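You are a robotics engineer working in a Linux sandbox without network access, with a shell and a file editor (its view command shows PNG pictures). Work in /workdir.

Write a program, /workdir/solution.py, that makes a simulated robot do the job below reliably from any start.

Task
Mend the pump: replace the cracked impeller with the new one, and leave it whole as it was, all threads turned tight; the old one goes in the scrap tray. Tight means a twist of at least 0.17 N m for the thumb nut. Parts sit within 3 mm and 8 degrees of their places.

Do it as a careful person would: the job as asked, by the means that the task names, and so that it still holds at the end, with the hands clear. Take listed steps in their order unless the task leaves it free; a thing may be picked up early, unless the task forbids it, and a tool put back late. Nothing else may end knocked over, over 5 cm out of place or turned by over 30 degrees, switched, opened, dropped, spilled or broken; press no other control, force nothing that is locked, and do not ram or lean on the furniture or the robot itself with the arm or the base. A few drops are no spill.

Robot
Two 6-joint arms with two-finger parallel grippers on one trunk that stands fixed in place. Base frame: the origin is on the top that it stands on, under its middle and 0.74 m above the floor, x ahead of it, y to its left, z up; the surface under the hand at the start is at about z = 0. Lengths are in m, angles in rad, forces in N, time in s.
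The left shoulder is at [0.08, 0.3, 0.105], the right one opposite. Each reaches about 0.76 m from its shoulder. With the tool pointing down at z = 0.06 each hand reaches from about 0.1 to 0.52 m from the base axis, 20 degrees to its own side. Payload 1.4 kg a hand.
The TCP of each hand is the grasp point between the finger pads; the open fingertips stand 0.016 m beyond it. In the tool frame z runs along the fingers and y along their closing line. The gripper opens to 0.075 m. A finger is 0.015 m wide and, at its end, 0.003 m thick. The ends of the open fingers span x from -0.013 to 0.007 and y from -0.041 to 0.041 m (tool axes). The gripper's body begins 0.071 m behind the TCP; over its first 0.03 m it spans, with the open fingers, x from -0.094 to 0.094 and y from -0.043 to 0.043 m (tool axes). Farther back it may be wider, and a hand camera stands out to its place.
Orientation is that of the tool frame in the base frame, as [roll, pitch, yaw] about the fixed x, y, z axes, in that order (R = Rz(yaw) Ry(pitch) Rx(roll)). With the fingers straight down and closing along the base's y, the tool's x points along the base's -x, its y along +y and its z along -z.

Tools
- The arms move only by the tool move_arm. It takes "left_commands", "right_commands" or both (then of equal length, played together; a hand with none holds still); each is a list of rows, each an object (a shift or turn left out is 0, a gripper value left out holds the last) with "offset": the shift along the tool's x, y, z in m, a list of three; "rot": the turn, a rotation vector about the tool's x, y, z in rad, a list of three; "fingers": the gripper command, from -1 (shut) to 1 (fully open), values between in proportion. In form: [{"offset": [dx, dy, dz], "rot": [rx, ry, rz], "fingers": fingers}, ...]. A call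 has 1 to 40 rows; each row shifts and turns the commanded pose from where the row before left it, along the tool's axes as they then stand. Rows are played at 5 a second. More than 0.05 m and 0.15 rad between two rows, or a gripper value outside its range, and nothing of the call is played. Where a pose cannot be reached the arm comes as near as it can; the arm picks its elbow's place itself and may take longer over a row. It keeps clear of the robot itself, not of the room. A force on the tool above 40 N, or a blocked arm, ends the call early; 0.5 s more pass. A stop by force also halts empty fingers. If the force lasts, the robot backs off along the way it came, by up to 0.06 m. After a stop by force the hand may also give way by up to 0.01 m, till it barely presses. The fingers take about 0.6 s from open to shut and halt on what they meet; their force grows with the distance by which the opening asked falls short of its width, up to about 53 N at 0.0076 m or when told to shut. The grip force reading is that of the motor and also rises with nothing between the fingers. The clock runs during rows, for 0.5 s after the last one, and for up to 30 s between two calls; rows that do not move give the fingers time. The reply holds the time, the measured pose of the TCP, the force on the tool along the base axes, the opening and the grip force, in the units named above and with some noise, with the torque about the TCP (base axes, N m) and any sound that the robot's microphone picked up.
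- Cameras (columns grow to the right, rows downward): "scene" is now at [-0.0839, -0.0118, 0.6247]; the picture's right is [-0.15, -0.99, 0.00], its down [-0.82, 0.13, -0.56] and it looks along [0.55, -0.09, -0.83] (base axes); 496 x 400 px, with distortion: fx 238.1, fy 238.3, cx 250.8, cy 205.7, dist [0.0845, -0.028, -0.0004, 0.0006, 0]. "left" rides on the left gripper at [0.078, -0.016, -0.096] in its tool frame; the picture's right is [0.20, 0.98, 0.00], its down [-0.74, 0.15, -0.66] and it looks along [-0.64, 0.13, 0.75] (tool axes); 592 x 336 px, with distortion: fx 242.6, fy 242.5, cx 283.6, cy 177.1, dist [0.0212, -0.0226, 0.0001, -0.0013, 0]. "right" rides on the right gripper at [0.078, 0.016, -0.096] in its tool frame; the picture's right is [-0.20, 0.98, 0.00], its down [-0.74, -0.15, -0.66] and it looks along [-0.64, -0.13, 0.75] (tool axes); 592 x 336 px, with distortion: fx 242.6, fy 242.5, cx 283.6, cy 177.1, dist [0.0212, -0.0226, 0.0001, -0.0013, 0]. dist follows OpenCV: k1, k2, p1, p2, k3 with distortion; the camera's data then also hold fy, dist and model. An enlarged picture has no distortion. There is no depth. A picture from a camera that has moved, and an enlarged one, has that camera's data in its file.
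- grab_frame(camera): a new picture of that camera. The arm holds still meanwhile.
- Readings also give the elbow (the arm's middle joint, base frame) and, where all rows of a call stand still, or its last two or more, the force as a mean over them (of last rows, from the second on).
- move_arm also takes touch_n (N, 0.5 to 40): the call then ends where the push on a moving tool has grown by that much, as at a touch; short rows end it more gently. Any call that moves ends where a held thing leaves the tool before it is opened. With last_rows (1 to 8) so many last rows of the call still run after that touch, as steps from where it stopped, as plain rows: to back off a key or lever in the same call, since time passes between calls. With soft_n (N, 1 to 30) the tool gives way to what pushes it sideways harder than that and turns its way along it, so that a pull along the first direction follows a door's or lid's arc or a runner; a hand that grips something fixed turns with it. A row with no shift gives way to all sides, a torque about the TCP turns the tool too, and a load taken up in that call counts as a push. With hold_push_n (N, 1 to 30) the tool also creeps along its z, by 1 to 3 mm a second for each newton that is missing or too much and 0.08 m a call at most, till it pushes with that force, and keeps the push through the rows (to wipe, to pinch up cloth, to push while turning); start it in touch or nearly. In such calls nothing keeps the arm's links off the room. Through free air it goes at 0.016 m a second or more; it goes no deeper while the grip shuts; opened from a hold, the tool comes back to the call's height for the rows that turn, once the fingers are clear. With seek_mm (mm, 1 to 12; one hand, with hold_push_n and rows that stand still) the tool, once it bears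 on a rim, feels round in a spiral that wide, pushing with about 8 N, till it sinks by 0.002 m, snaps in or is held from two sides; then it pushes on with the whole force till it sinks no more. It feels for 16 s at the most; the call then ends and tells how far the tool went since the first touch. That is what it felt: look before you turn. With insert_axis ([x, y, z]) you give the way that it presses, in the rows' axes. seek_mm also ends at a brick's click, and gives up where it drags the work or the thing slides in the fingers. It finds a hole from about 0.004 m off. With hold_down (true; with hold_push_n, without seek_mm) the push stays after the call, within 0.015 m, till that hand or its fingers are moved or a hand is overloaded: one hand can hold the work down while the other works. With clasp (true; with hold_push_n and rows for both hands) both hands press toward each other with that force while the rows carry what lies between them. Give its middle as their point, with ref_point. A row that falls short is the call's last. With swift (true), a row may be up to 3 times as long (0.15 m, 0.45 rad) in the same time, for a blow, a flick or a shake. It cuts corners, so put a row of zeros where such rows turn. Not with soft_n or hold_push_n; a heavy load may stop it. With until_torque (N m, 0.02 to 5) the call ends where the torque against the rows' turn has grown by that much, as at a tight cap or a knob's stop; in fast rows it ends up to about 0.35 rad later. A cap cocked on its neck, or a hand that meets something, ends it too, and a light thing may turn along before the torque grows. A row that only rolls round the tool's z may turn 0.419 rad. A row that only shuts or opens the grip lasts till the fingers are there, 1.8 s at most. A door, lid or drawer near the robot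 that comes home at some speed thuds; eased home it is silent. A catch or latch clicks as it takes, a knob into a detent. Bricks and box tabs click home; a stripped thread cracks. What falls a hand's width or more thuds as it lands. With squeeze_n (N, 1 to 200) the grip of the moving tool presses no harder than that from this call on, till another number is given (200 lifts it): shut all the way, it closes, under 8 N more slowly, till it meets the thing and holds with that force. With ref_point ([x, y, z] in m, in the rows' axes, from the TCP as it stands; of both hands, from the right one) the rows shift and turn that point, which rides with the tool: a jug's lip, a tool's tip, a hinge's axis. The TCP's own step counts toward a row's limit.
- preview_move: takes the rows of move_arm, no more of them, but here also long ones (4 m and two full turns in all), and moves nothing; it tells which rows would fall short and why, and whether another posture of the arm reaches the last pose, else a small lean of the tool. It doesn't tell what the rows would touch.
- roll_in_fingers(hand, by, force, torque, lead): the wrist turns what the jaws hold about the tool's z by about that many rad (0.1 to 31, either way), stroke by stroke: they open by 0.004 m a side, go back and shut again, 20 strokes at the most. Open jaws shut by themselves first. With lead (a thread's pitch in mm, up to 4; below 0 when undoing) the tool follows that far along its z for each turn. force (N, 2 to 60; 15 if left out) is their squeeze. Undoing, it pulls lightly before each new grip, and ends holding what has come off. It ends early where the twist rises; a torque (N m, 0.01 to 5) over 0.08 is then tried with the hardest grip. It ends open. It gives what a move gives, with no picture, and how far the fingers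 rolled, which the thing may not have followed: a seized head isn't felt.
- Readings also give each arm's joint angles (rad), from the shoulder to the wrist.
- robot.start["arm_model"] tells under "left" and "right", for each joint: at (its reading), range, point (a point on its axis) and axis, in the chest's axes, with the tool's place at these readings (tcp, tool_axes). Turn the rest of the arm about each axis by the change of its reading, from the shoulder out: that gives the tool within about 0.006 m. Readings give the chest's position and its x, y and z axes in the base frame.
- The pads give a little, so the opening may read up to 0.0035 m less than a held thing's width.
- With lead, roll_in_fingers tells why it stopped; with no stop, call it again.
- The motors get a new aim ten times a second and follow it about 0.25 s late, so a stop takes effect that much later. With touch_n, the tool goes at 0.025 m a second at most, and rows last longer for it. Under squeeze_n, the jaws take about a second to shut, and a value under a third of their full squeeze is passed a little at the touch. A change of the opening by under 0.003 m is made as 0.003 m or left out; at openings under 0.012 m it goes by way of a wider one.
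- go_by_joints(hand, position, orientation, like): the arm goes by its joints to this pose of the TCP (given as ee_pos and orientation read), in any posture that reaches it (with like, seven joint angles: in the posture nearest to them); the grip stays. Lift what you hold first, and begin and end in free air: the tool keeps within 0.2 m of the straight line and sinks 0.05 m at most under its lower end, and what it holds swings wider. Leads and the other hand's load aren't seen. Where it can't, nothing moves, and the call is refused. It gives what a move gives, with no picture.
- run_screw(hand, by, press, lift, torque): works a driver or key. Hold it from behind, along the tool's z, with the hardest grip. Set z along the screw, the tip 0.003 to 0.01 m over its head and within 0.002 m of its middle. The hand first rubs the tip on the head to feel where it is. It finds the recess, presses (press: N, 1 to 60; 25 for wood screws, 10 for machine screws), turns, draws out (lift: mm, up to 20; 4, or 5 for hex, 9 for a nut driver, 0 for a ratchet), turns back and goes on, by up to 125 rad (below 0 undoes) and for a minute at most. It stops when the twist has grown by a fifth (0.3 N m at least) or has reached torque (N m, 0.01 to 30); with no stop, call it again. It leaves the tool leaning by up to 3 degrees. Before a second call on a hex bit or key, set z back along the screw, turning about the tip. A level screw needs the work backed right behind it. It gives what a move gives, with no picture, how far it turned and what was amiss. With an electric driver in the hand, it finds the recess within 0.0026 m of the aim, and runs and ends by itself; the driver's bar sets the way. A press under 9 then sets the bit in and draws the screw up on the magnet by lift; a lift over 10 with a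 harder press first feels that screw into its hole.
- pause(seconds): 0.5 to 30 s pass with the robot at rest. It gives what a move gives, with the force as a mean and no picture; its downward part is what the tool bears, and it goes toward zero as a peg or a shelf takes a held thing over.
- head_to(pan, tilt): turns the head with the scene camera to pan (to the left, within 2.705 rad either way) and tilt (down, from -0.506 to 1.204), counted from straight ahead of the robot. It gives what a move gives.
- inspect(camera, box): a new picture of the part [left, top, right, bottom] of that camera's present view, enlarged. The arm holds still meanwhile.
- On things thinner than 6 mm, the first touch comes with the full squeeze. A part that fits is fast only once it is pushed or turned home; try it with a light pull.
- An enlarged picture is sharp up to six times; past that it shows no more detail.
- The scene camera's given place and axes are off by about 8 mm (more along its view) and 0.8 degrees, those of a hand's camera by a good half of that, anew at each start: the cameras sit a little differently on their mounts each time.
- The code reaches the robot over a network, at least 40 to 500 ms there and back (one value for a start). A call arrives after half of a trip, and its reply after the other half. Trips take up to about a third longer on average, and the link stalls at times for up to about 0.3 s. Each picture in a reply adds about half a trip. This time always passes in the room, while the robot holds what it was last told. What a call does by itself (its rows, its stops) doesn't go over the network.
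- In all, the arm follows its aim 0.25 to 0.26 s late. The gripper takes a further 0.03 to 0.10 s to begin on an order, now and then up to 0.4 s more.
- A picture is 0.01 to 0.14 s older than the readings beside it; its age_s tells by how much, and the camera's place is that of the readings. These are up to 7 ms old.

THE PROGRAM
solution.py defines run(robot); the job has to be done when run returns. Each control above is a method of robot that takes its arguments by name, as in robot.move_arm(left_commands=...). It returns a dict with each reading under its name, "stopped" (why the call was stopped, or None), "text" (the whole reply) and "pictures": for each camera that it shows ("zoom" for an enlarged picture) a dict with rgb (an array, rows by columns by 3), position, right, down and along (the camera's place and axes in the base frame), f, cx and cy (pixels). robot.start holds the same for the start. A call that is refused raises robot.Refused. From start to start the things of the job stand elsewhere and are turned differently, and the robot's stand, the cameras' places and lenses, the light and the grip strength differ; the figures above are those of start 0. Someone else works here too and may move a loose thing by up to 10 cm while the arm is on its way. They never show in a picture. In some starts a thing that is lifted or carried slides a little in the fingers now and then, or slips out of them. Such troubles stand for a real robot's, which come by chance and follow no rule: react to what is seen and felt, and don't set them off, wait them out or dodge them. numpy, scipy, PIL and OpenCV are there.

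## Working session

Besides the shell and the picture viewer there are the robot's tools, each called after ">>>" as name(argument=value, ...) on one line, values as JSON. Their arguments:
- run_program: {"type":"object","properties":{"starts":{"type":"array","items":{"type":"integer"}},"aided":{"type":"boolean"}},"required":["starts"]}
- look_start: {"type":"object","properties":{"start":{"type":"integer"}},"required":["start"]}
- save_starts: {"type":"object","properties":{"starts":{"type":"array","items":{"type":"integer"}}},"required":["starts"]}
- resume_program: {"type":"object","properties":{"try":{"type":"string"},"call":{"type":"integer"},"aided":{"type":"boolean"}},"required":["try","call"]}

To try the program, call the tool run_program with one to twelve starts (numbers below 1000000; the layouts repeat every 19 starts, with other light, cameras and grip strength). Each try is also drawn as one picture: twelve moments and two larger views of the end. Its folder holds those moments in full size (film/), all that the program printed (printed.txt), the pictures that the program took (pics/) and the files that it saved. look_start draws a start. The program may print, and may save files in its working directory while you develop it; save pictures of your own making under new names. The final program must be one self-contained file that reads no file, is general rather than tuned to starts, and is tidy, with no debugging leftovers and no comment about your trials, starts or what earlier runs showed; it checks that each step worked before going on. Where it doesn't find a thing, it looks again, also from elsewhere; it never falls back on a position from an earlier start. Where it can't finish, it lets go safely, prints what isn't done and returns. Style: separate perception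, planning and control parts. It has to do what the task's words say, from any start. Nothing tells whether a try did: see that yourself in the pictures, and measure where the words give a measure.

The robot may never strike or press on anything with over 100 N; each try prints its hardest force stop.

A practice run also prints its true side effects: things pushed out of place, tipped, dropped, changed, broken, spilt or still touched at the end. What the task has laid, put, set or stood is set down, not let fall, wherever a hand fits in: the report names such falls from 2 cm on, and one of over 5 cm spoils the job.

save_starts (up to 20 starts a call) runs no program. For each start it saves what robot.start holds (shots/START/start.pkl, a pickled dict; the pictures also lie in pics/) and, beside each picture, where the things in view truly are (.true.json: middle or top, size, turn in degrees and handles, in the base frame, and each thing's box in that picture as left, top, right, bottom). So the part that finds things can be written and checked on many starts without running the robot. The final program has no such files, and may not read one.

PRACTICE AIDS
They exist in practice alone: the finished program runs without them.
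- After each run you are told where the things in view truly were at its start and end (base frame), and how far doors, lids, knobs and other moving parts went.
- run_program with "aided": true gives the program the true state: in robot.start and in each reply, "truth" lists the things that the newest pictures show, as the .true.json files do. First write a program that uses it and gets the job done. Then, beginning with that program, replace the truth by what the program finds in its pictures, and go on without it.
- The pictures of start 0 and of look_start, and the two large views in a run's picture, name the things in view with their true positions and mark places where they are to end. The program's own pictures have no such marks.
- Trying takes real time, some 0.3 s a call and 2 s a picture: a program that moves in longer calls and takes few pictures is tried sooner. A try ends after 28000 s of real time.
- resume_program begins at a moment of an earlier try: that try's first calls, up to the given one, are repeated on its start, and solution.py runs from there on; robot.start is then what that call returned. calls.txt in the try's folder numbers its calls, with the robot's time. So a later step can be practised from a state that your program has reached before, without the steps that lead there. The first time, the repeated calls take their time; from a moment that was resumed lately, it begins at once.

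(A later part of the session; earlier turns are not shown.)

```bash
cd /workdir && cat src/1_geometry.py src/2_perception.py
```

```text
"""Mend the pump: swap its cracked impeller for the new one and close it up tight again.

Perception fits edge models of the parts to the pictures. Planning chooses arms, grasps, resting
places and routes. Control drives the soft arms by their joints and calibrates them on the pump.
The job at the end strings the steps together and checks each of them.
"""
import copy
import itertools

import cv2
import numpy as np
from scipy.spatial.transform import Rotation

UP = np.array([0.0, 0.0, 1.0])


class Trouble(Exception):
    """A step could not be done."""


class Dropped(Trouble):
    """The held part has left the fingers."""


# ======================================================================================
# Geometry
# ======================================================================================

def pose(position=(0, 0, 0), rotation=None):
    T = np.eye(4)
    T[:3, 3] = position
    if rotation is not None:
        T[:3, :3] = rotation
    return T


def turn(vector):
    return Rotation.from_rotvec(vector).as_matrix()


def placed(x, y, z=0.0, yaw=0.0):
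    """The pose of an upright thing."""
    return pose((x, y, z), turn(yaw * UP))


def inverse(T):
    return pose(-T[:3, :3].T @ T[:3, 3], T[:3, :3].T)


def apply(T, points):
    return np.asarray(points) @ T[:3, :3].T + T[:3, 3]


def raised(T, height):
    return pose(height * UP) @ T


def gap(A, B):
    """The shift and the turn from pose A to pose B, in the outer frame."""
    return np.r_[B[:3, 3] - A[:3, 3], Rotation.from_matrix(B[:3, :3] @ A[:3, :3].T).as_rotvec()]


def unit(vectors):
    return vectors / np.maximum(np.linalg.norm(vectors, axis=-1, keepdims=True), 1e-12)


def wrap(angle, period=2 * np.pi):
    return (angle + period / 2) % period - period / 2


def heading(vector):
    return np.arctan2(vector[1], vector[0])


def lean(T):
    """The angle between a frame's z and the vertical."""
    return np.arccos(np.clip(T[2, 2], -1, 1))


def levelled(T):
    """The pose turned upright about its own origin by the shortest way."""
    return pose(T[:3, 3], turn(unit(np.cross(T[:3, 2], UP)) * lean(T)) @ T[:3, :3])


def ring(radius, z, count=24, centre=(0, 0)):
    angles = (np.arange(count) + 0.5) * 2 * np.pi / count
    return np.c_[centre[0] + radius * np.cos(angles), centre[1] + radius * np.sin(angles), np.full(count, z)]


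def drum(radius, bottom, top, count=24, centre=(0, 0)):
    return np.vstack([ring(radius, z, count, centre) for z in (bottom, top)])


def pointing_down(position, yaw):
    """The tool pose with the fingers down and the hand's camera looking along yaw."""
    return pose(position, turn(yaw * UP) @ np.diag([-1.0, 1.0, -1.0]))


def tool_yaw(T):
    return heading(-T[:3, 0])


# ======================================================================================
# Perception: pictures and the fitting of edge models
# ======================================================================================

# Contrast of an edge (inside less outside) in the channels brightness, yellowness and redness.
LIGHT, YELLOW, RED = np.eye(3)
EITHER = np.zeros(3)
# When an edge shows: always, on the side facing the camera, on the other side, on the outline
# of the whole shape, or on that outline where the line of sight grazes an upright wall.
ALWAYS, NEAR, FAR, OUTLINE, GRAZING = range(5)


def channels(rgb, blur):
    r, g, b = np.moveaxis(np.log(cv2.GaussianBlur(rgb.astype(np.float32), (0, 0), blur) + 14), 2, 0)
    return np.dstack([(r + g + b) / 3, 0.45 * r + 0.55 * g - b, 2 * (r - g)]).astype(np.float32)


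class View:
    """A picture without distortion, and where its camera stood."""

    def __init__(self, picture):
        self.rgb, self.f = picture["rgb"], picture["f"]
        self.centre = np.array([picture["cx"], picture["cy"]])
        if "dist" in picture:
            ideal = np.array([[self.f, 0, self.centre[0]], [0, self.f, self.centre[1]], [0, 0, 1]])
            lens = ideal.copy()
            lens[1, 1] = picture["fy"]
            self.rgb = cv2.undistort(self.rgb, lens, np.array(picture["dist"], float), None, ideal)
        axes = np.c_[picture["right"], picture["down"], picture["along"]]
        self.pose = pose(picture["position"], Rotation.from_matrix(axes).as_matrix())
        self.size = np.array(self.rgb.shape[1::-1])
        self.channels = channels(self.rgb, 0.8)
        self.covered = self.blank()

    def blank(self):
        return np.zeros(self.rgb.shape[:2], np.uint8)

    def pixels(self, points):
        """Where points in the camera's frame appear."""
        return self.centre + self.f * points[..., :2] / np.maximum(points[..., 2:], 1e-3)

    def project(self, points):
        """Where points in the base frame appear."""
        return self.pixels(apply(inverse(self.pose), points))

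    def on_level(self, pixels, z):
        """The points at height z that appear at these pixels."""
        flat = (np.asarray(pixels, float) - self.centre) / self.f
        rays = np.concatenate([flat, np.ones(flat.shape[:-1] + (1,))], -1) @ self.pose[:3, :3].T
        return self.pose[:3, 3] + rays * (z - self.pose[2, 3]) / np.minimum(rays[..., 2:], -1e-3)

    def paint(self, solids):
        """The mask of convex solids, each given by its corners in the camera's frame."""
        mask = self.blank()
        for corners in solids:
            spots = np.round(np.clip(self.pixels(corners), -8000, 8000) * 8).astype(np.int32)
            cv2.fillConvexPoly(mask, cv2.convexHull(spots), 1, cv2.LINE_8, 3)
        return mask

    def covering(self, solids, margin=0.0012):
        """This view with the parts left out that lie behind solids given in the base frame."""
        width = 2 * int(margin * self.f / 0.13 + 1.5) + 1
        mask = self.paint([apply(inverse(self.pose), corners) for corners in solids])
        view = copy.copy(self)
        view.covered = self.covered | cv2.dilate(mask, cv2.getStructuringElement(cv2.MORPH_ELLIPSE, (width, width)))
        return view

    def sample(self, image, pixels):
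        spots = np.clip(np.round(pixels).astype(int), 0, self.size - 1)
        return image[spots[..., 1], spots[..., 0]]


EDGE = np.dtype([("at", float, 3), ("along", float, 3), ("out", float, 3), ("sign", float, 3),
                 ("shows", int), ("weight", float)])


def edges(points, along, out, sign, shows, weight):
    made = np.zeros(len(points), EDGE)
    for name, value in zip(EDGE.names, (points, along, out, sign, shows, weight)):
        made[name] = value
    return made


def rim(radius, z, count, sign=EITHER, shows=ALWAYS, weight=1.0, centre=(0, 0)):
    out = ring(1, 0, count)
    return edges(ring(radius, z, count, centre), np.cross(UP, out), out, sign, shows, weight)


def line(start, end, out, count, sign=EITHER, shows=ALWAYS, weight=1.0):
    span = np.subtract(end, start)
    return edges(start + np.outer((np.arange(count) + 0.5) / count, span), unit(span), out, sign, shows, weight)


class Shape:
    """Edge points of a thing, the upright posts that can hide them and the solids of its outline."""

    def __init__(self, edge_lists=(), posts=(), solids=()):
        self.edges = np.concatenate(list(edge_lists) + [np.zeros(0, EDGE)])
        self.posts, self.solids = list(posts), list(solids)

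    def __add__(self, other):
        return Shape([self.edges, other.edges], self.posts + other.posts, self.solids + other.solids)

    def mapped(self, matrix=np.eye(3), shift=np.zeros(3)):
        """The shape turned about its z or squashed, and then shifted."""
        moved = self.edges.copy()
        moved["at"] = moved["at"] @ matrix.T + shift
        moved["along"] = unit(moved["along"] @ matrix.T)
        moved["out"] = unit(moved["out"] @ np.linalg.inv(matrix))
        posts = [(*(matrix[:2, :2] @ (x, y) + shift[:2]), bottom + shift[2], top + shift[2], radius)
                 for x, y, bottom, top, radius in self.posts]
        return Shape([moved], posts, [corners @ matrix.T + shift for corners in self.solids])

    def behind_posts(self, eye):
        points = self.edges["at"]
        sight = eye - points
        hidden = np.zeros(len(points), bool)
        for x, y, bottom, top, radius in self.posts:
            enter, leave = np.sort([(z - points[:, 2]) / sight[:, 2] for z in (bottom, top)], axis=0).clip(0, 1)
            aside = points[:, :2] - (x, y)
            nearest = -(aside * sight[:, :2]).sum(1) / ((sight[:, :2] ** 2).sum(1) + 1e-12)
            miss = aside + np.clip(nearest, enter, leave)[:, None] * sight[:, :2]
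            hidden |= (leave > enter + 0.004) & (np.linalg.norm(miss, axis=1) < radius)
        return hidden

    def seen(self, view, T):
        """The edges that show at pose T in the camera's frame, their pixels and outward normals."""
        points, shows = self.edges["at"], self.edges["shows"]
        eye = inverse(T)[:3, 3]
        sight = unit(eye - points)
        facing = (sight * self.edges["out"]).sum(1)
        inner = apply(T, points)
        pixels = view.pixels(inner)
        along, out = (view.pixels(apply(T, points + 1e-4 * self.edges[key])) - pixels for key in ("along", "out"))
        normals = unit(np.c_[along[:, 1], -along[:, 0]])
        normals *= np.where((normals * out).sum(1) < 0, -1, 1)[:, None]
        good = (inner[:, 2] > 0.02) & np.all((pixels > 3) & (pixels < view.size - 4), axis=1)
        good &= ~self.behind_posts(eye) & (view.sample(view.covered, pixels) == 0)
        good &= ((shows != NEAR) | (facing > 0.08)) & ((shows != FAR) | (facing < 0.08))
        good &= (shows != GRAZING) | (np.abs(facing) < 0.2 * np.linalg.norm(sight[:, :2], axis=1))
        if self.solids:
            body = view.paint([apply(T, corners) for corners in self.solids])
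            good &= (shows < OUTLINE) | (view.sample(body, pixels + 1.8 * normals) == 0)
        return self.edges[good], pixels[good], normals[good]


def nearest_edges(view, pixels, normals, signs, reach):
    """How far along each normal the picture's matching edge lies, and how clear it is (0 to 1)."""
    steps = np.arange(-reach - 1, reach + 1.01, 0.5)
    sideways = np.c_[-normals[:, 1], normals[:, 0]]
    profile = 0
    for side in (-1, 0, 1):
        spots = ((pixels + side * sideways)[:, None] + steps[:, None] * normals[:, None]).astype(np.float32)
        profile += cv2.remap(view.channels, spots[..., 0], spots[..., 1], cv2.INTER_LINEAR,
                             borderMode=cv2.BORDER_REPLICATE) / 3
    contrast, steps = profile[:, :-4] - profile[:, 4:], steps[2:-2]
    strength = np.where(signs.any(1)[:, None], np.maximum((contrast * signs[:, None]).sum(2), 0),
                        np.linalg.norm(contrast, axis=2))
    peaks = (strength[:, 1:-1] >= strength[:, :-2]) & (strength[:, 1:-1] > strength[:, 2:])
    merit = peaks * np.minimum(strength[:, 1:-1], 0.25) * np.exp(-(steps[1:-1] / reach) ** 2)
    best = merit.argmax(1) + 1
    before, peak, after = (strength[np.arange(len(pixels)), best + k] for k in (-1, 0, 1))
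    between = np.clip(0.5 * (before - after) / np.minimum(before - 2 * peak + after, -1e-6), -1, 1)
    return steps[best] + 0.5 * between, (merit.max(1) > 0) * np.clip((peak - 0.03) / 0.1, 0, 1)


def squashing(axis, ratio):
    return np.eye(3) + (ratio - 1) * np.outer(axis, axis)


class Fit:
    """A shape's pose in the base frame, and the share of its edges that the picture bears out."""

    def __init__(self, T, support, count=0):
        self.pose, self.support, self.count = T, support, count


def refine(view, shape, start, prior, spread, reach, squash):
    """Pulls a pose in the camera's frame onto the picture's edges by robust least squares."""
    axis, expected = squash or (UP, 1.0)
    stiffness = np.diag(np.full(7, 0.03 ** -2 if squash else 1e12))
    stiffness[:6, :6] = np.linalg.inv(spread if np.ndim(spread) == 2 else np.diag(np.square(spread)))
    T, ratio = start, expected
    for reach in np.maximum(reach * np.array([1, 0.65, 0.4, 0.25, 0]), 2):
        shown, pixels, normals = shape.mapped(squashing(axis, ratio)).seen(view, T)
        if len(shown) < 12:
            return Fit(view.pose @ prior, 0.0)
        offsets, clarity = nearest_edges(view, pixels, normals, shown["sign"], reach)
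        targets = pixels + offsets[:, None] * normals
        rigid = shown["at"] @ squashing(axis, 1 / ratio)
        for _ in range(4):
            points = rigid @ squashing(axis, ratio)
            inner = apply(T, points)
            misses = ((targets - view.pixels(inner)) * normals).sum(1)
            slope = np.c_[normals, -(normals * inner[:, :2]).sum(1) / inner[:, 2]] * (view.f / inner[:, 2:]) @ T[:3, :3]
            J = np.c_[slope, np.cross(points, slope), (slope @ axis) * (rigid @ axis)]
            weights = clarity * shown["weight"] / (1 + (4 * misses / reach) ** 2)
            home = np.r_[gap(np.eye(4), inverse(T) @ prior), expected - ratio]
            step = np.linalg.solve(J.T @ (weights[:, None] * J) + stiffness, J.T @ (weights * misses) + stiffness @ home)
            T, ratio = T @ pose(step[:3], turn(step[3:6])), ratio + step[6]
    agreeing = shown["weight"] * clarity * (np.abs(misses) < 1)
    return Fit(view.pose @ T, agreeing.sum() / shown["weight"].sum(), len(shown))


def coarse_poses(view, shape, prior, span, depths, yaws):
    """Tries shifts across the view, along it and turns about the part's axis; gives the best few."""
    middle = apply(prior, shape.edges["at"].mean(0))
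    scale = view.f / max(middle[2], 0.02)
    stride = max(1.5, span * scale / 16)
    soft = channels(view.rgb, 0.6 * stride)
    slopes = np.dstack([cv2.Sobel(soft, cv2.CV_32F, dx, 1 - dx) * stride / 4 for dx in (1, 0)])
    slopes[view.covered > 0] = slopes[[0, -1]] = slopes[:, [0, -1]] = 0
    strides = round(span * scale / stride)
    shifts = stride * np.array(list(itertools.product(range(-strides, strides + 1), repeat=2)))
    found = []
    for yaw, depth in itertools.product(yaws, depths):
        T = pose(unit(middle) * depth) @ prior @ placed(0, 0, 0, yaw)
        shown, pixels, normals = shape.seen(view, T)
        if len(shown) < 12:
            continue
        sampled = view.sample(slopes, pixels + shifts[:, None])
        across = -sampled[..., :3] * normals[:, :1] - sampled[..., 3:] * normals[:, 1:]
        along = sampled[..., :3] * normals[:, 1:] - sampled[..., 3:] * normals[:, :1]
        match = np.where(shown["sign"].any(1), (across * shown["sign"]).sum(2), np.linalg.norm(across, axis=2))
        merit = np.clip((match - np.linalg.norm(along, axis=2)) / 0.15, 0, 1) @ shown["weight"] / shown["weight"].sum()
        found.append((merit.max(), pose(np.r_[shifts[merit.argmax()] * (middle[2] + depth) / view.f, 0]) @ T))
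    return [T for _, T in sorted(found, key=lambda entry: -entry[0])[:3]], stride


def locate(view, shape, guess, span=0.005, depth=0.0, yaws=(0.0,), spread=(0.01, 0.01, 0.01, 0.1, 0.1, 0.1), squash=None):
    """Finds a shape within span of a guessed pose; spread says how far each freedom may stray.

    spread is six deviations or their covariance, in the shape's frame. squash is (axis, ratio) for a soft part that a grip has flattened by about that ratio."""
    prior = inverse(view.pose) @ guess
    depths = np.linspace(-depth, depth, 2 * int(np.ceil(depth / max(0.003, span / 5))) + 1)
    flattened = shape.mapped(squashing(*squash)) if squash else shape
    starts, stride = coarse_poses(view, flattened, prior, span, depths, yaws)
    fits = [refine(view, shape, T, prior, spread, max(6, 2.5 * stride), squash) for T in starts]
    return max(fits + [Fit(guess, 0.0)], key=lambda fit: fit.support)


# ======================================================================================
# Perception: the shapes of the parts, each with its origin under its axis
# ======================================================================================

STUDS = [0.041 * np.array([np.cos(angle), np.sin(angle), 0]) for angle in np.radians([0, 120, 240])]
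BOARD_HALF, BOARD_TOP = np.array([0.062, 0.085]), 0.015
SEAT, FLANGE, SHAFT_TIP, STUD_TIP = 0.050, 0.072, 0.074, 0.0875
COVER_TOP = FLANGE + 0.004
TRAY_HALF, TRAY_FLOOR, TRAY_TOP = np.array([0.055, 0.05]), 0.004, 0.028


def board_shape():
    (x, y), lists = BOARD_HALF, []
    for side in (1, -1):
        lists += [rim(0.0041, 0.0162, 14, -YELLOW, centre=(side * 0.05, end * 0.073)) for end in (1, -1)]
        lists.append(line((side * x, -0.078, BOARD_TOP), (side * x, 0.078, BOARD_TOP), (side, 0, 0), 24, YELLOW, FAR, 0.5))
        lists.append(line((-0.056, side * y, BOARD_TOP), (0.056, side * y, BOARD_TOP), (0, side, 0), 18, YELLOW, FAR, 0.5))
    hoses = [(0, side * along, 0.038, 0.06, 0.013) for side in (1, -1) for along in (0.05, 0.062, 0.074)]
    return Shape(lists, [(0, 0, 0.06, 0.0708, 0.0495), (0, 0, BOARD_TOP, 0.06, 0.036)] + hoses)


def flange_shape():
    return Shape([rim(0.03427, FLANGE, 80, -LIGHT), rim(0.032, FLANGE, 80, LIGHT),
                  rim(0.04994, 0.0712, 100, YELLOW, FAR, 0.5)])


def stud_shape(foot):
    return Shape([rim(0.00292, 0.0869, 12, -YELLOW, FAR), rim(0.003, foot, 12, -YELLOW, NEAR)],
                 [(0, 0, foot + 0.001, 0.0859, 0.0022)])


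def cover_shape():
    lists = [rim(0.05, 0.004, 100, YELLOW, FAR), rim(0.05, 0.004, 100, EITHER, NEAR, 0.4),
             rim(0.0151, 0.004, 30, EITHER, NEAR, 0.5), rim(0.0129, 0.006, 36, -LIGHT, NEAR),
             rim(0.0129, 0.0226, 36, LIGHT, NEAR)]
    return Shape(lists, [(0, 0, 0.006, 0.0226, 0.0127), (0, 0, -0.004, 0.0036, 0.0497)])


def holes_shape():
    return Shape([rim(0.0035, 0.004, 18, -YELLOW, centre=stud) for stud in STUDS])


def nut_shape(sign):
    return Shape([rim(0.0106, 0.016, 44, sign), rim(0.0032, 0.016, 20)],
                 [(0, 0, 0.005, 0.0155, 0.012), (0, 0, 0, 0.005, 0.008)])


def stem_shape():
    return Shape([rim(0.0082, 0.038, 40, EITHER, FAR), rim(0.0078, 0.0205, 30, EITHER, NEAR)],
                 [(0, 0, 0.021, 0.0375, 0.0072)])


def seated_shape():
    """What shows of an impeller down in the bore: its stem and the tops of its vanes."""
    lists = [line((0.0135, side * 0.00239, 0.0201), (0.023, side * 0.00157, 0.0201), (0, side, 0), 6, LIGHT) for side in (1, -1)]
    return sum((Shape(lists).mapped(turn(k * np.pi / 3 * UP)) for k in range(6)), stem_shape())


def vanes_shape():
    foot, top, bead, tip = 0.001, 0.0201, 0.00207, (0.0258, 0)
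    lists = [rim(bead, z, 8, -YELLOW, OUTLINE, centre=tip) for z in (foot, top)]
    lists += [line((0.013, side * 0.00243, z), (0.023, side * 0.00157, z), (0, side, 0), 6, -YELLOW, OUTLINE)
              for side in (1, -1) for z in (foot, top)]
    lists += [line((*at[:2], foot), (*at[:2], top), out, 6, -YELLOW, GRAZING)
              for at, out in zip(ring(bead, 0, 16, tip), ring(1, 0, 16))]
    blade = np.array([(x, side * y, z) for x, y in ((0.011, 0.0026), (0.025, 0.0014)) for side in (1, -1) for z in (foot, top)])
    vane = Shape(lists, solids=[blade, drum(bead, foot, top, 12, tip)])
    hub = Shape([rim(0.0124, z, 40, -YELLOW, OUTLINE) for z in (foot, 0.0205)],
                solids=[drum(0.0124, foot, 0.0205), drum(0.008, 0.0205, 0.0385)])
    return sum((vane.mapped(turn(k * np.pi / 3 * UP)) for k in range(6)), hub)


def finger_shape(opening, eye):
    """The edges of both fingers in the tool's frame, for a camera at eye."""
    lists = []
    for side in (1, -1):
        y = side * opening / 2
        if side * (y - eye[1]) > 0.008:
            lists.append(line((0.005, y + side * 1e-4, 0.016), (-0.004, y + side * 1e-4, 0.016), UP, 12, -LIGHT))
            lists.append(line((-0.00846, y + side * 1e-4, 0.013), (-0.03104, y + side * 1e-4, -0.02), (-1, 0, 1), 30, -LIGHT))
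        for (y0, z0), (y1, z1), count in (((0.00287, 0.0132), (0.00662, -0.0078), 20), ((0.0085, -0.0147), (0.01488, -0.03), 12)):
            lists.append(line((0.007, y + side * y0, z0), (0.007, y + side * y1, z1), (0, side, 0), count, -LIGHT))
        lists.append(line((0.006, y + side * 0.0008, 0.016), (0.006, y + side * 0.0018, 0.016), UP, 4, -LIGHT))
    return Shape(lists)


def finger_solids(opening):
    """The fingers and the slide behind them as convex solids in the tool's frame."""
    solids = [np.array(list(itertools.product((0.01, -0.094), (-0.06, 0.06), (-0.052, -0.068))))]
    for side in (1, -1):
        cuts = [[(x, side * (opening / 2 + y), z) for x in (0.007, -0.0064 - 0.684 * (0.016 - z)) for y in (0, thickness)]
                for z, thickness in ((0.016, 0.0024), (-0.012, 0.0074), (-0.052, 0.024))]
        solids += [np.array(lower + upper) for lower, upper in zip(cuts, cuts[1:])]
    return solids
```

```bash
cd /workdir && cat src/3_planning.py src/4_control.py
```

```text
# ======================================================================================
# Planning: kinematics, obstacles, grasps and routes
# ======================================================================================

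SHOULDER, WRIST_PITCH = 1, 3
MOST_ROLL = 2.05  # how far the tool may turn either way from pointing away from its arm's foot


class Chain:
    """The kinematics of one arm."""

    def __init__(self, model, chest):
        self.joints = [i for i, axis in enumerate(model["axis"]) if np.linalg.norm(axis) > 0.5]
        self.rest, points, axes, limits = (np.array(model[key], float)[self.joints] for key in ("at", "point", "axis", "range"))
        self.points, self.axes = points, unit(axes)
        self.low, self.high = limits.T
        self.tip = pose(model["tcp"], Rotation.from_matrix(np.array(model["tool_axes"]).T).as_matrix())
        self.root = chest

    def corrected(self, shift, offsets):
        """The same arm with its foot shifted and constant offsets on its joints."""
        chain = copy.copy(self)
        chain.root, chain.rest = shift @ self.root, self.rest - offsets
        return chain

    def carrying(self, grip):
        """The same arm ending in a part that sits at this pose in the tool's frame."""
        chain = copy.copy(self)
        chain.tip = self.tip @ grip
        return chain

    @property
    def foot(self):
        return apply(self.root, self.points[0])

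    def pose_and_jacobian(self, q):
        T, axes, points = self.root, [], []
        for axis, point, R in zip(self.axes, self.points, turn(self.axes * (q - self.rest)[:, None])):
            axes.append(T[:3, :3] @ axis)
            points.append(apply(T, point))
            T = T @ pose(point - R @ point, R)
        T = T @ self.tip
        return T, np.r_[np.cross(axes, T[:3, 3] - points).T, np.transpose(axes)]

    def pose(self, q):
        return self.pose_and_jacobian(q)[0]

    def solve(self, goal, seed, margin=0.02):
        """Joint angles for a pose. At a joint's limit the place is kept and the tool leans."""
        weights = np.array([1, 1, 1, 0.02, 0.02, 0.02])
        low, high = self.low + margin, self.high - margin
        q = np.clip(seed, low, high)
        for _ in range(25):
            T, J = self.pose_and_jacobian(q)
            J, miss, free = J * weights[:, None], gap(T, goal) * weights, np.ones(6)
            for _ in range(2):
                A = J * free
                step = np.linalg.solve(A.T @ A + 1e-7 * np.eye(6), A.T @ miss)
                free = free * ~(((q <= low) & (step < 0)) | ((q >= high) & (step > 0)))
                if free.all():
                    break
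            q = np.clip(q + step * min(1, 0.4 / (np.abs(step).max() + 1e-12)), low, high)
            if np.abs(step).max() < 1e-4:
                break
        return q

    def follow(self, poses, seed):
        path = [seed]
        for T in poses:
            path.append(self.solve(T, path[-1]))
        return np.array(path[1:])

    def tool_at(self, position, roll):
        """The tool pointing down at a position, turned by roll from facing away from the foot."""
        return pointing_down(position, heading(position - self.foot) + roll)

    def roll_of(self, T):
        return wrap(tool_yaw(T) - heading(T[:3, 3] - self.foot))

    def sweep(self, start, end, pace=0.04, turn_pace=0.35):
        """Tool poses along a straight line, the roll changing evenly; the last is the end itself."""
        first, last = self.roll_of(start), self.roll_of(end)
        way = end[:3, 3] - start[:3, 3]
        count = int(np.ceil(max(np.linalg.norm(way) / pace, abs(last - first) / turn_pace, 1e-3)))
        shares = np.arange(1, count) / count
        return [self.tool_at(start[:3, 3] + share * way, first + share * (last - first)) for share in shares] + [end]


class Block:
    """A box about a pose, its sides rounded out by a radius: a drum where the box has no width."""

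    def __init__(self, T, half, radius=0.0):
        self.inward, self.half, self.radius = inverse(T), np.array(half), radius

    @classmethod
    def standing(cls, T, height, half=(0, 0), radius=0.0):
        return cls(T @ pose(height / 2 * UP), (*half, height / 2), radius)

    def distance(self, points):
        beyond = np.abs(apply(self.inward, points)) - self.half
        aside = np.linalg.norm(beyond[..., :2].clip(0), axis=-1) + beyond[..., :2].max(-1).clip(None, 0) - self.radius
        return np.hypot(aside.clip(0), beyond[..., 2].clip(0)) + np.maximum(aside, beyond[..., 2]).clip(None, 0)


def clearance(points, blocks):
    return min([block.distance(points).min() for block in blocks] + [1.0])


def hand_points(opening):
    """Points over the fingers, the gripper's body and its camera, in the tool's frame."""
    points = []
    for z in np.linspace(0.016, -0.068, 8):
        depth = 0.016 - z
        thickness = 0.0024 + 0.18 * depth + 0.2 * max(depth - 0.028, 0)
        across = np.linspace(0.007, -0.0064 - 0.684 * depth, 3)
        points += [(x, side * (opening / 2 + y), z) for x in across for side in (1, -1) for y in (0, thickness)]
    points += itertools.product(np.linspace(-0.094, 0.105, 11), np.linspace(-0.043, 0.043, 5), (-0.071, -0.11))
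    points += itertools.product((-0.094, 0.0), (-0.05, 0.05), (-0.15, -0.2))
    return np.array(points)


def lean_needed(chain, T):
    """How far the tool must depart from a pose to get there, in rad; a missed place counts heavily."""
    miss = gap(chain.pose(chain.solve(T, ready_angles(chain, T), margin=0.04)), T)
    return np.linalg.norm(miss[3:]) + 50 * np.linalg.norm(miss[:3])


def ready_angles(chain, T):
    """A seed for solving: the arm's starting posture, swung and rolled toward a pose."""
    q = (chain.low + chain.high) / 2
    q[1:5] = 0.44, 1.3, 1.4, 1.565
    q[0] = heading(T[:3, 3] - chain.foot) * np.sign(chain.axes[0, 2])
    q[5] = chain.roll_of(T) * np.sign(chain.axes[5, 2])
    return q


def grasp_cost(chain, T, rise, points, blocks):
    """How bad it is to work at a tool pose and rise from it: out of reach, or close to things."""
    room = min(clearance(apply(raised(T, height), points), blocks) for height in (0, rise))
    unreached = lean_needed(chain, T) + 0.3 * lean_needed(chain, raised(T, rise))
    return 100 * unreached + 200 * max(0.02 - room, 0) ** 2 / 0.02 + 1000 * max(0.004 - room, 0) + 10 * (abs(chain.roll_of(T)) > MOST_ROLL + 0.01)


def best_grasp(chain, position, rise, points, blocks, extra=lambda T: 0.0):
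    """The best tool pose pointing down at a position, and its cost."""
    choices = [chain.tool_at(position, roll) for roll in np.linspace(-1.9, 1.9, 21)]
    costs = [grasp_cost(chain, T, rise, points, blocks) + extra(T) + 0.05 * abs(chain.roll_of(T)) for T in choices]
    return choices[np.argmin(costs)], min(costs)


def stroke_range(chain, position, rise, points, blocks):
    """The widest span of roll to turn through at a position; at its ends the tool can rise upright."""
    rolls = np.linspace(-MOST_ROLL, MOST_ROLL, 29)
    poses = [chain.tool_at(position, roll) for roll in rolls]
    passable = [lean_needed(chain, T) < 0.13 and clearance(apply(T, points), blocks) > 0.008 for T in poses]
    spans = [[rolls[k] for k in span if lean_needed(chain, raised(poses[k], rise)) < 0.02]
             for good, span in itertools.groupby(range(len(rolls)), passable.__getitem__) if good]
    return max([(span[0], span[-1]) for span in spans if span] + [(0, 0)], key=lambda ends: ends[1] - ends[0])


def route(chain, q, goal, points, blocks, margin=0.014):
    """Legs of tool poses that rise, cross over the blocks as low as is safe, and come down on the goal."""
    start = chain.pose(q)
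    lowest = max(start[2, 3], goal[2, 3])
    best = None
    for height, bow in itertools.product(lowest + np.arange(0, 0.16, 0.008), (0, 0.05, 0.1)):
        first, last = (chain.tool_at(np.r_[T[:2, 3], height], chain.roll_of(T)) for T in (start, goal))
        middle = (first[:3, 3] + last[:3, 3]) / 2 - (bow, 0, 0)
        middle = chain.tool_at(middle, (chain.roll_of(first) + chain.roll_of(last)) / 2)
        corners = [first, middle, last] if bow else [first, last]
        fine = [T for A, B in zip(corners, corners[1:]) for T in chain.sweep(A, B, 0.01, 0.12)]
        room = clearance(np.array([apply(T, points) for T in [first] + fine]), blocks)
        merit = min(room, margin) - 0.02 * bow - 0.03 * (height - lowest)
        if best is None or merit > best[0]:
            best = merit, corners
        if room >= margin and not bow:
            break
    corners = [start] + [T for T in best[1] if min(np.linalg.norm(T[:3, 3] - end[:3, 3]) for end in (start, goal)) > 0.003] + [goal]
    return [chain.sweep(A, B, 0.03, 0.3) for A, B in zip(corners, corners[1:])]


# ======================================================================================
# Control: one soft arm with its gripper and camera
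# ======================================================================================

STIFFNESS = np.array([80, 80, 80, 10, 10, 10.0])                   # N m per rad of lag
STICKING = np.array([0.008, 0.016, 0.013, 0.009, 0.010, 0.011])    # lag at which a joint breaks loose
SLIDING = np.array([0.005, 0.010, 0.007, 0.005, 0.007, 0.007])     # lag while it slides
SCATTER = np.array([0.003, 0.0035, 0.004, 0.0035, 0.0025, 0.003])  # how far a small step strays
JOINT_SETS = [np.array(chosen) for chosen in itertools.product((False, True), repeat=6) if any(chosen)]
WIDEST = 0.075


class Arm:
    """Commands are kept as joint angles, so the lag behind them tells the load on each joint."""

    def __init__(self, robot, side):
        start = robot.start
        self.robot, self.side = robot, side
        self.motors = Chain(start["arm_model"][side], pose(start["chest position"], np.transpose(start["chest axes"])))
        self.chain = self.motors
        self.errors = np.zeros(9)
        self.doubt = np.diag(np.square([0.04] * 6 + [0.01, 0.01, 0.02]))
        self.read(start)
        self.home, self.command, self.holds = self.pose, None, None
        self.lens = View(start["pictures"][side])
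        self.mount = inverse(self.pose) @ self.lens.pose

    @property
    def pose(self):
        return self.chain.pose(self.q)

    @property
    def lag(self):
        return self.command - self.q

    def read(self, reply):
        def reading(name):
            return reply[f"{self.side}_{name}"]
        T = pose(reading("ee_pos"), Rotation.from_euler("xyz", reading("orientation")).as_matrix())
        self.q = self.motors.solve(T, np.array(reading("joint angles"))[self.motors.joints], margin=-0.1)
        self.opening, self.twist = reading("opening"), reading("wrist_torque")[2]

    def resync(self):
        """Makes the command known by sending the arm to where it stands."""
        q = np.clip(self.q, self.motors.low + 0.005, self.motors.high - 0.005)
        T = self.motors.pose(q)
        try:
            self.read(self.robot.go_by_joints(hand=self.side, position=T[:3, 3].tolist(),
                                              orientation=Rotation.from_matrix(T[:3, :3]).as_euler("xyz").tolist()))
        except self.robot.Refused:
            pass
        self.command = q

    def play(self, steps, rest=1, **options):
        """Plays joint commands and, given as plain numbers, openings of the fingers."""
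        if self.command is None:
            self.resync()
        rows, swift = [], False
        for step in steps:
            if np.isscalar(step):
                rows.append({"fingers": float(np.clip(2 * step / WIDEST - 1, -1, 1))})
                continue
            step = np.clip(step, self.motors.low + 0.004, self.motors.high - 0.004)
            size = gap(self.motors.pose(self.command), self.motors.pose(step))
            pieces = int(max(np.linalg.norm(size[:3]) / 0.12, np.linalg.norm(size[3:]) / 0.44)) + 1
            swift |= np.linalg.norm(size[:3]) > 0.048 or np.linalg.norm(size[3:]) > 0.145
            for q in np.linspace(self.command, step, pieces + 1)[1:]:
                move = inverse(self.motors.pose(self.command)) @ self.motors.pose(q)
                rows.append({"offset": move[:3, 3].tolist(), "rot": Rotation.from_matrix(move[:3, :3]).as_rotvec().tolist()})
                self.command = q
        rows += [{} for _ in range(rest)]
        stopped = None
        while rows and not stopped:
            reply = self.robot.move_arm(**{f"{self.side}_commands": rows[:40]}, swift=bool(swift), **options)
            self.read(reply)
            rows, stopped = rows[40:], reply["stopped"]
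        if stopped:
            self.resync()
        if self.holds and self.opening < self.holds.least_width:
            part, self.holds = self.holds, None
            raise Dropped(f"the {part.name} slipped out of the fingers")
        return not stopped

    def led(self, path, start=None):
        """Commands that run ahead of a joint path by as much as friction makes the joints trail."""
        way, commands = np.zeros(6), []
        for before, q in zip([self.q if start is None else start, *path], path):
            way = np.clip(way + (q - before) / 0.004, -1, 1)
            commands.append(q + way * SLIDING)
        return commands

    def straining(self, chain, force=0.0, twist=0.0):
        """The lag at which the joints exert an upward force and a twist about the vertical."""
        return chain.pose_and_jacobian(self.q)[1].T @ (0, 0, force, 0, 0, twist) / STIFFNESS

    def glide(self, *legs, opening=None):
        """Moves through legs of tool poses, with a short halt at each corner."""
        poses = [T for leg in legs for T in leg + leg[-1:]]
        return self.play([opening] * (opening is not None) + self.led(self.chain.follow(poses, self.q)), rest=0)

    def move(self, goal, pace=0.008, opening=None):
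        return self.glide(self.chain.sweep(self.pose, goal, pace, 0.2), opening=opening)

    def settle(self, chain, goal, tolerance, tries=10):
        """Nudges as few joints as it takes until the chain's end is within tolerance of the goal."""
        for attempt in range(tries + 1):
            T, J = chain.pose_and_jacobian(self.q)
            miss, J = gap(T, goal) / tolerance, J / np.array(tolerance)[:, None]
            if max(np.hypot(*miss[:2]), *np.abs(miss[2:])) < 1:
                return True
            if attempt == tries:
                return False
            options = []
            for chosen in JOINT_SETS:
                step = np.zeros(6)
                step[chosen] = np.linalg.lstsq(J[:, chosen], miss, rcond=None)[0]
                options.append((np.square(miss - J @ step).sum() + 0.6 * np.square(J * SCATTER * chosen).sum(), step))
            step = min(options, key=lambda option: option[0])[1]
            kick = np.sign(step) * np.maximum(np.abs(step) + SLIDING, 1.1 * STICKING)
            self.play([self.q + kick, self.q + step + np.sign(step) * SLIDING])

    def dip(self, chain, depth, force):
        """Lowers the chain's end by the shoulder alone, so that no other joint strays, and leans on it."""
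        lever = chain.pose_and_jacobian(self.q)[1][2, SHOULDER]
        shoulder = np.eye(6)[SHOULDER]
        angle = -depth / lever - np.sign(lever) * SLIDING[SHOULDER] - force * lever / STIFFNESS[SHOULDER]
        self.play([self.q + shoulder * angle * share for share in np.linspace(0, 1, 6)])

    def slide(self, chain, goal, most_force, step=0.004):
        """Pushes or pulls the chain's end straight to the goal, harder while it is held back."""
        way, force = np.sign(goal[2, 3] - chain.pose(self.q)[2, 3]), 0.0
        for _ in range(40):
            left = way * (goal[2, 3] - chain.pose(self.q)[2, 3])
            if left < 0.001 or force > most_force:
                break
            aim = chain.solve(raised(goal, -way * max(left - step, 0)), self.q)
            command = self.led([aim])[0] + self.straining(chain, way * force)
            self.play(list(np.linspace(self.command, command, 3)[1:]))
            gain = left - way * (goal[2, 3] - chain.pose(self.q)[2, 3])
            force = max(force + (3 if gain < 0.3 * min(step, left) else -1.5 if gain > 1.2 * step else 0), 0)
        self.relax()
        return left < 0.001

    def relax(self):
        self.play([self.q], rest=0)

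    def shut(self, squeeze):
        self.play([self.q, 0.0], rest=0, squeeze_n=squeeze)

    def let_go(self, opening):
        self.holds = None
        self.play([self.q, opening], rest=0)

    # ---- the hand's camera

    def look(self, points=None):
        """A picture from the hand, enlarged on the given points, with the fingers left out."""
        if points is None:
            reply = self.robot.grab_frame(camera=self.side)
        else:
            self.lens.pose = self.pose @ self.mount
            reply = self.robot.inspect(camera=self.side, box=frame_around(self.lens, points))
        view = View(next(iter(reply["pictures"].values())))
        view.pose = self.pose @ self.mount
        return view

    def past_fingers(self, view):
        return view.covering([apply(self.pose, corners) for corners in finger_solids(self.opening)])

    def find_camera(self):
        """Finds where the camera truly sits on the hand, from the outline of the open fingers."""
        view = self.look(apply(self.pose, list(itertools.product((-0.03, 0.02), (-0.058, 0.058), (-0.01, 0.02)))))
        shape = finger_shape(self.opening, self.mount[:3, 3])
        fit = locate(view, shape, self.pose, span=0.012, depth=0.016, spread=(0.01,) * 3 + (0.007,) * 3)
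        if fit.support > 0.5:
            self.mount = inverse(fit.pose) @ view.pose
        return fit.support > 0.5

    def uncertainty(self, T, sloppiness):
        """The covariance, in its own frame, of a fixed thing's pose as the hand sees it."""
        tool, J = self.chain.pose_and_jacobian(self.q)
        J = np.r_[J[:3] + np.cross(J[3:].T, T[:3, 3] - tool[:3, 3]).T, J[3:]]
        J = np.r_[T[:3, :3].T @ J[:3], T[:3, :3].T @ J[3:]]
        return sloppiness ** 2 * (J @ J.T + np.diag(np.square([0.05] * 3 + [0.3] * 3)))

    def correct(self, true_pose):
        """Learns the joints' offsets and the foot's place from a sighting of the tool's true pose."""
        def foot_shift():
            return placed(*self.errors[6:8], 0, self.errors[8])
        T, J = self.motors.corrected(foot_shift(), self.errors[:6]).pose_and_jacobian(self.q)
        H = np.c_[J, np.eye(6)[:, :2], np.r_[np.cross(UP, T[:3, 3]), UP]]
        noise = 0.005 ** 2 * J @ J.T + np.diag(np.square([0.0005] * 3 + [0.005] * 3))
        self.doubt[:6, :6] += 0.002 ** 2 * np.eye(6)
        gain = self.doubt @ H.T @ np.linalg.inv(H @ self.doubt @ H.T + noise)
        self.errors = self.errors + gain @ gap(T, true_pose)
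        self.doubt = self.doubt - gain @ H @ self.doubt
        offsets = self.motors.corrected(foot_shift(), 0).solve(true_pose, self.q + self.errors[:6], margin=-0.5) - self.q
        self.chain = self.motors.corrected(foot_shift(), offsets)


def frame_around(view, points):
    """The box of a camera's picture that holds the points."""
    pixels = view.project(points)
    low = np.clip(pixels.min(0), 0, view.size - 30)
    high = np.clip(pixels.max(0), low + 30, view.size)
    return [int(value) for value in (*low, *high)]
```

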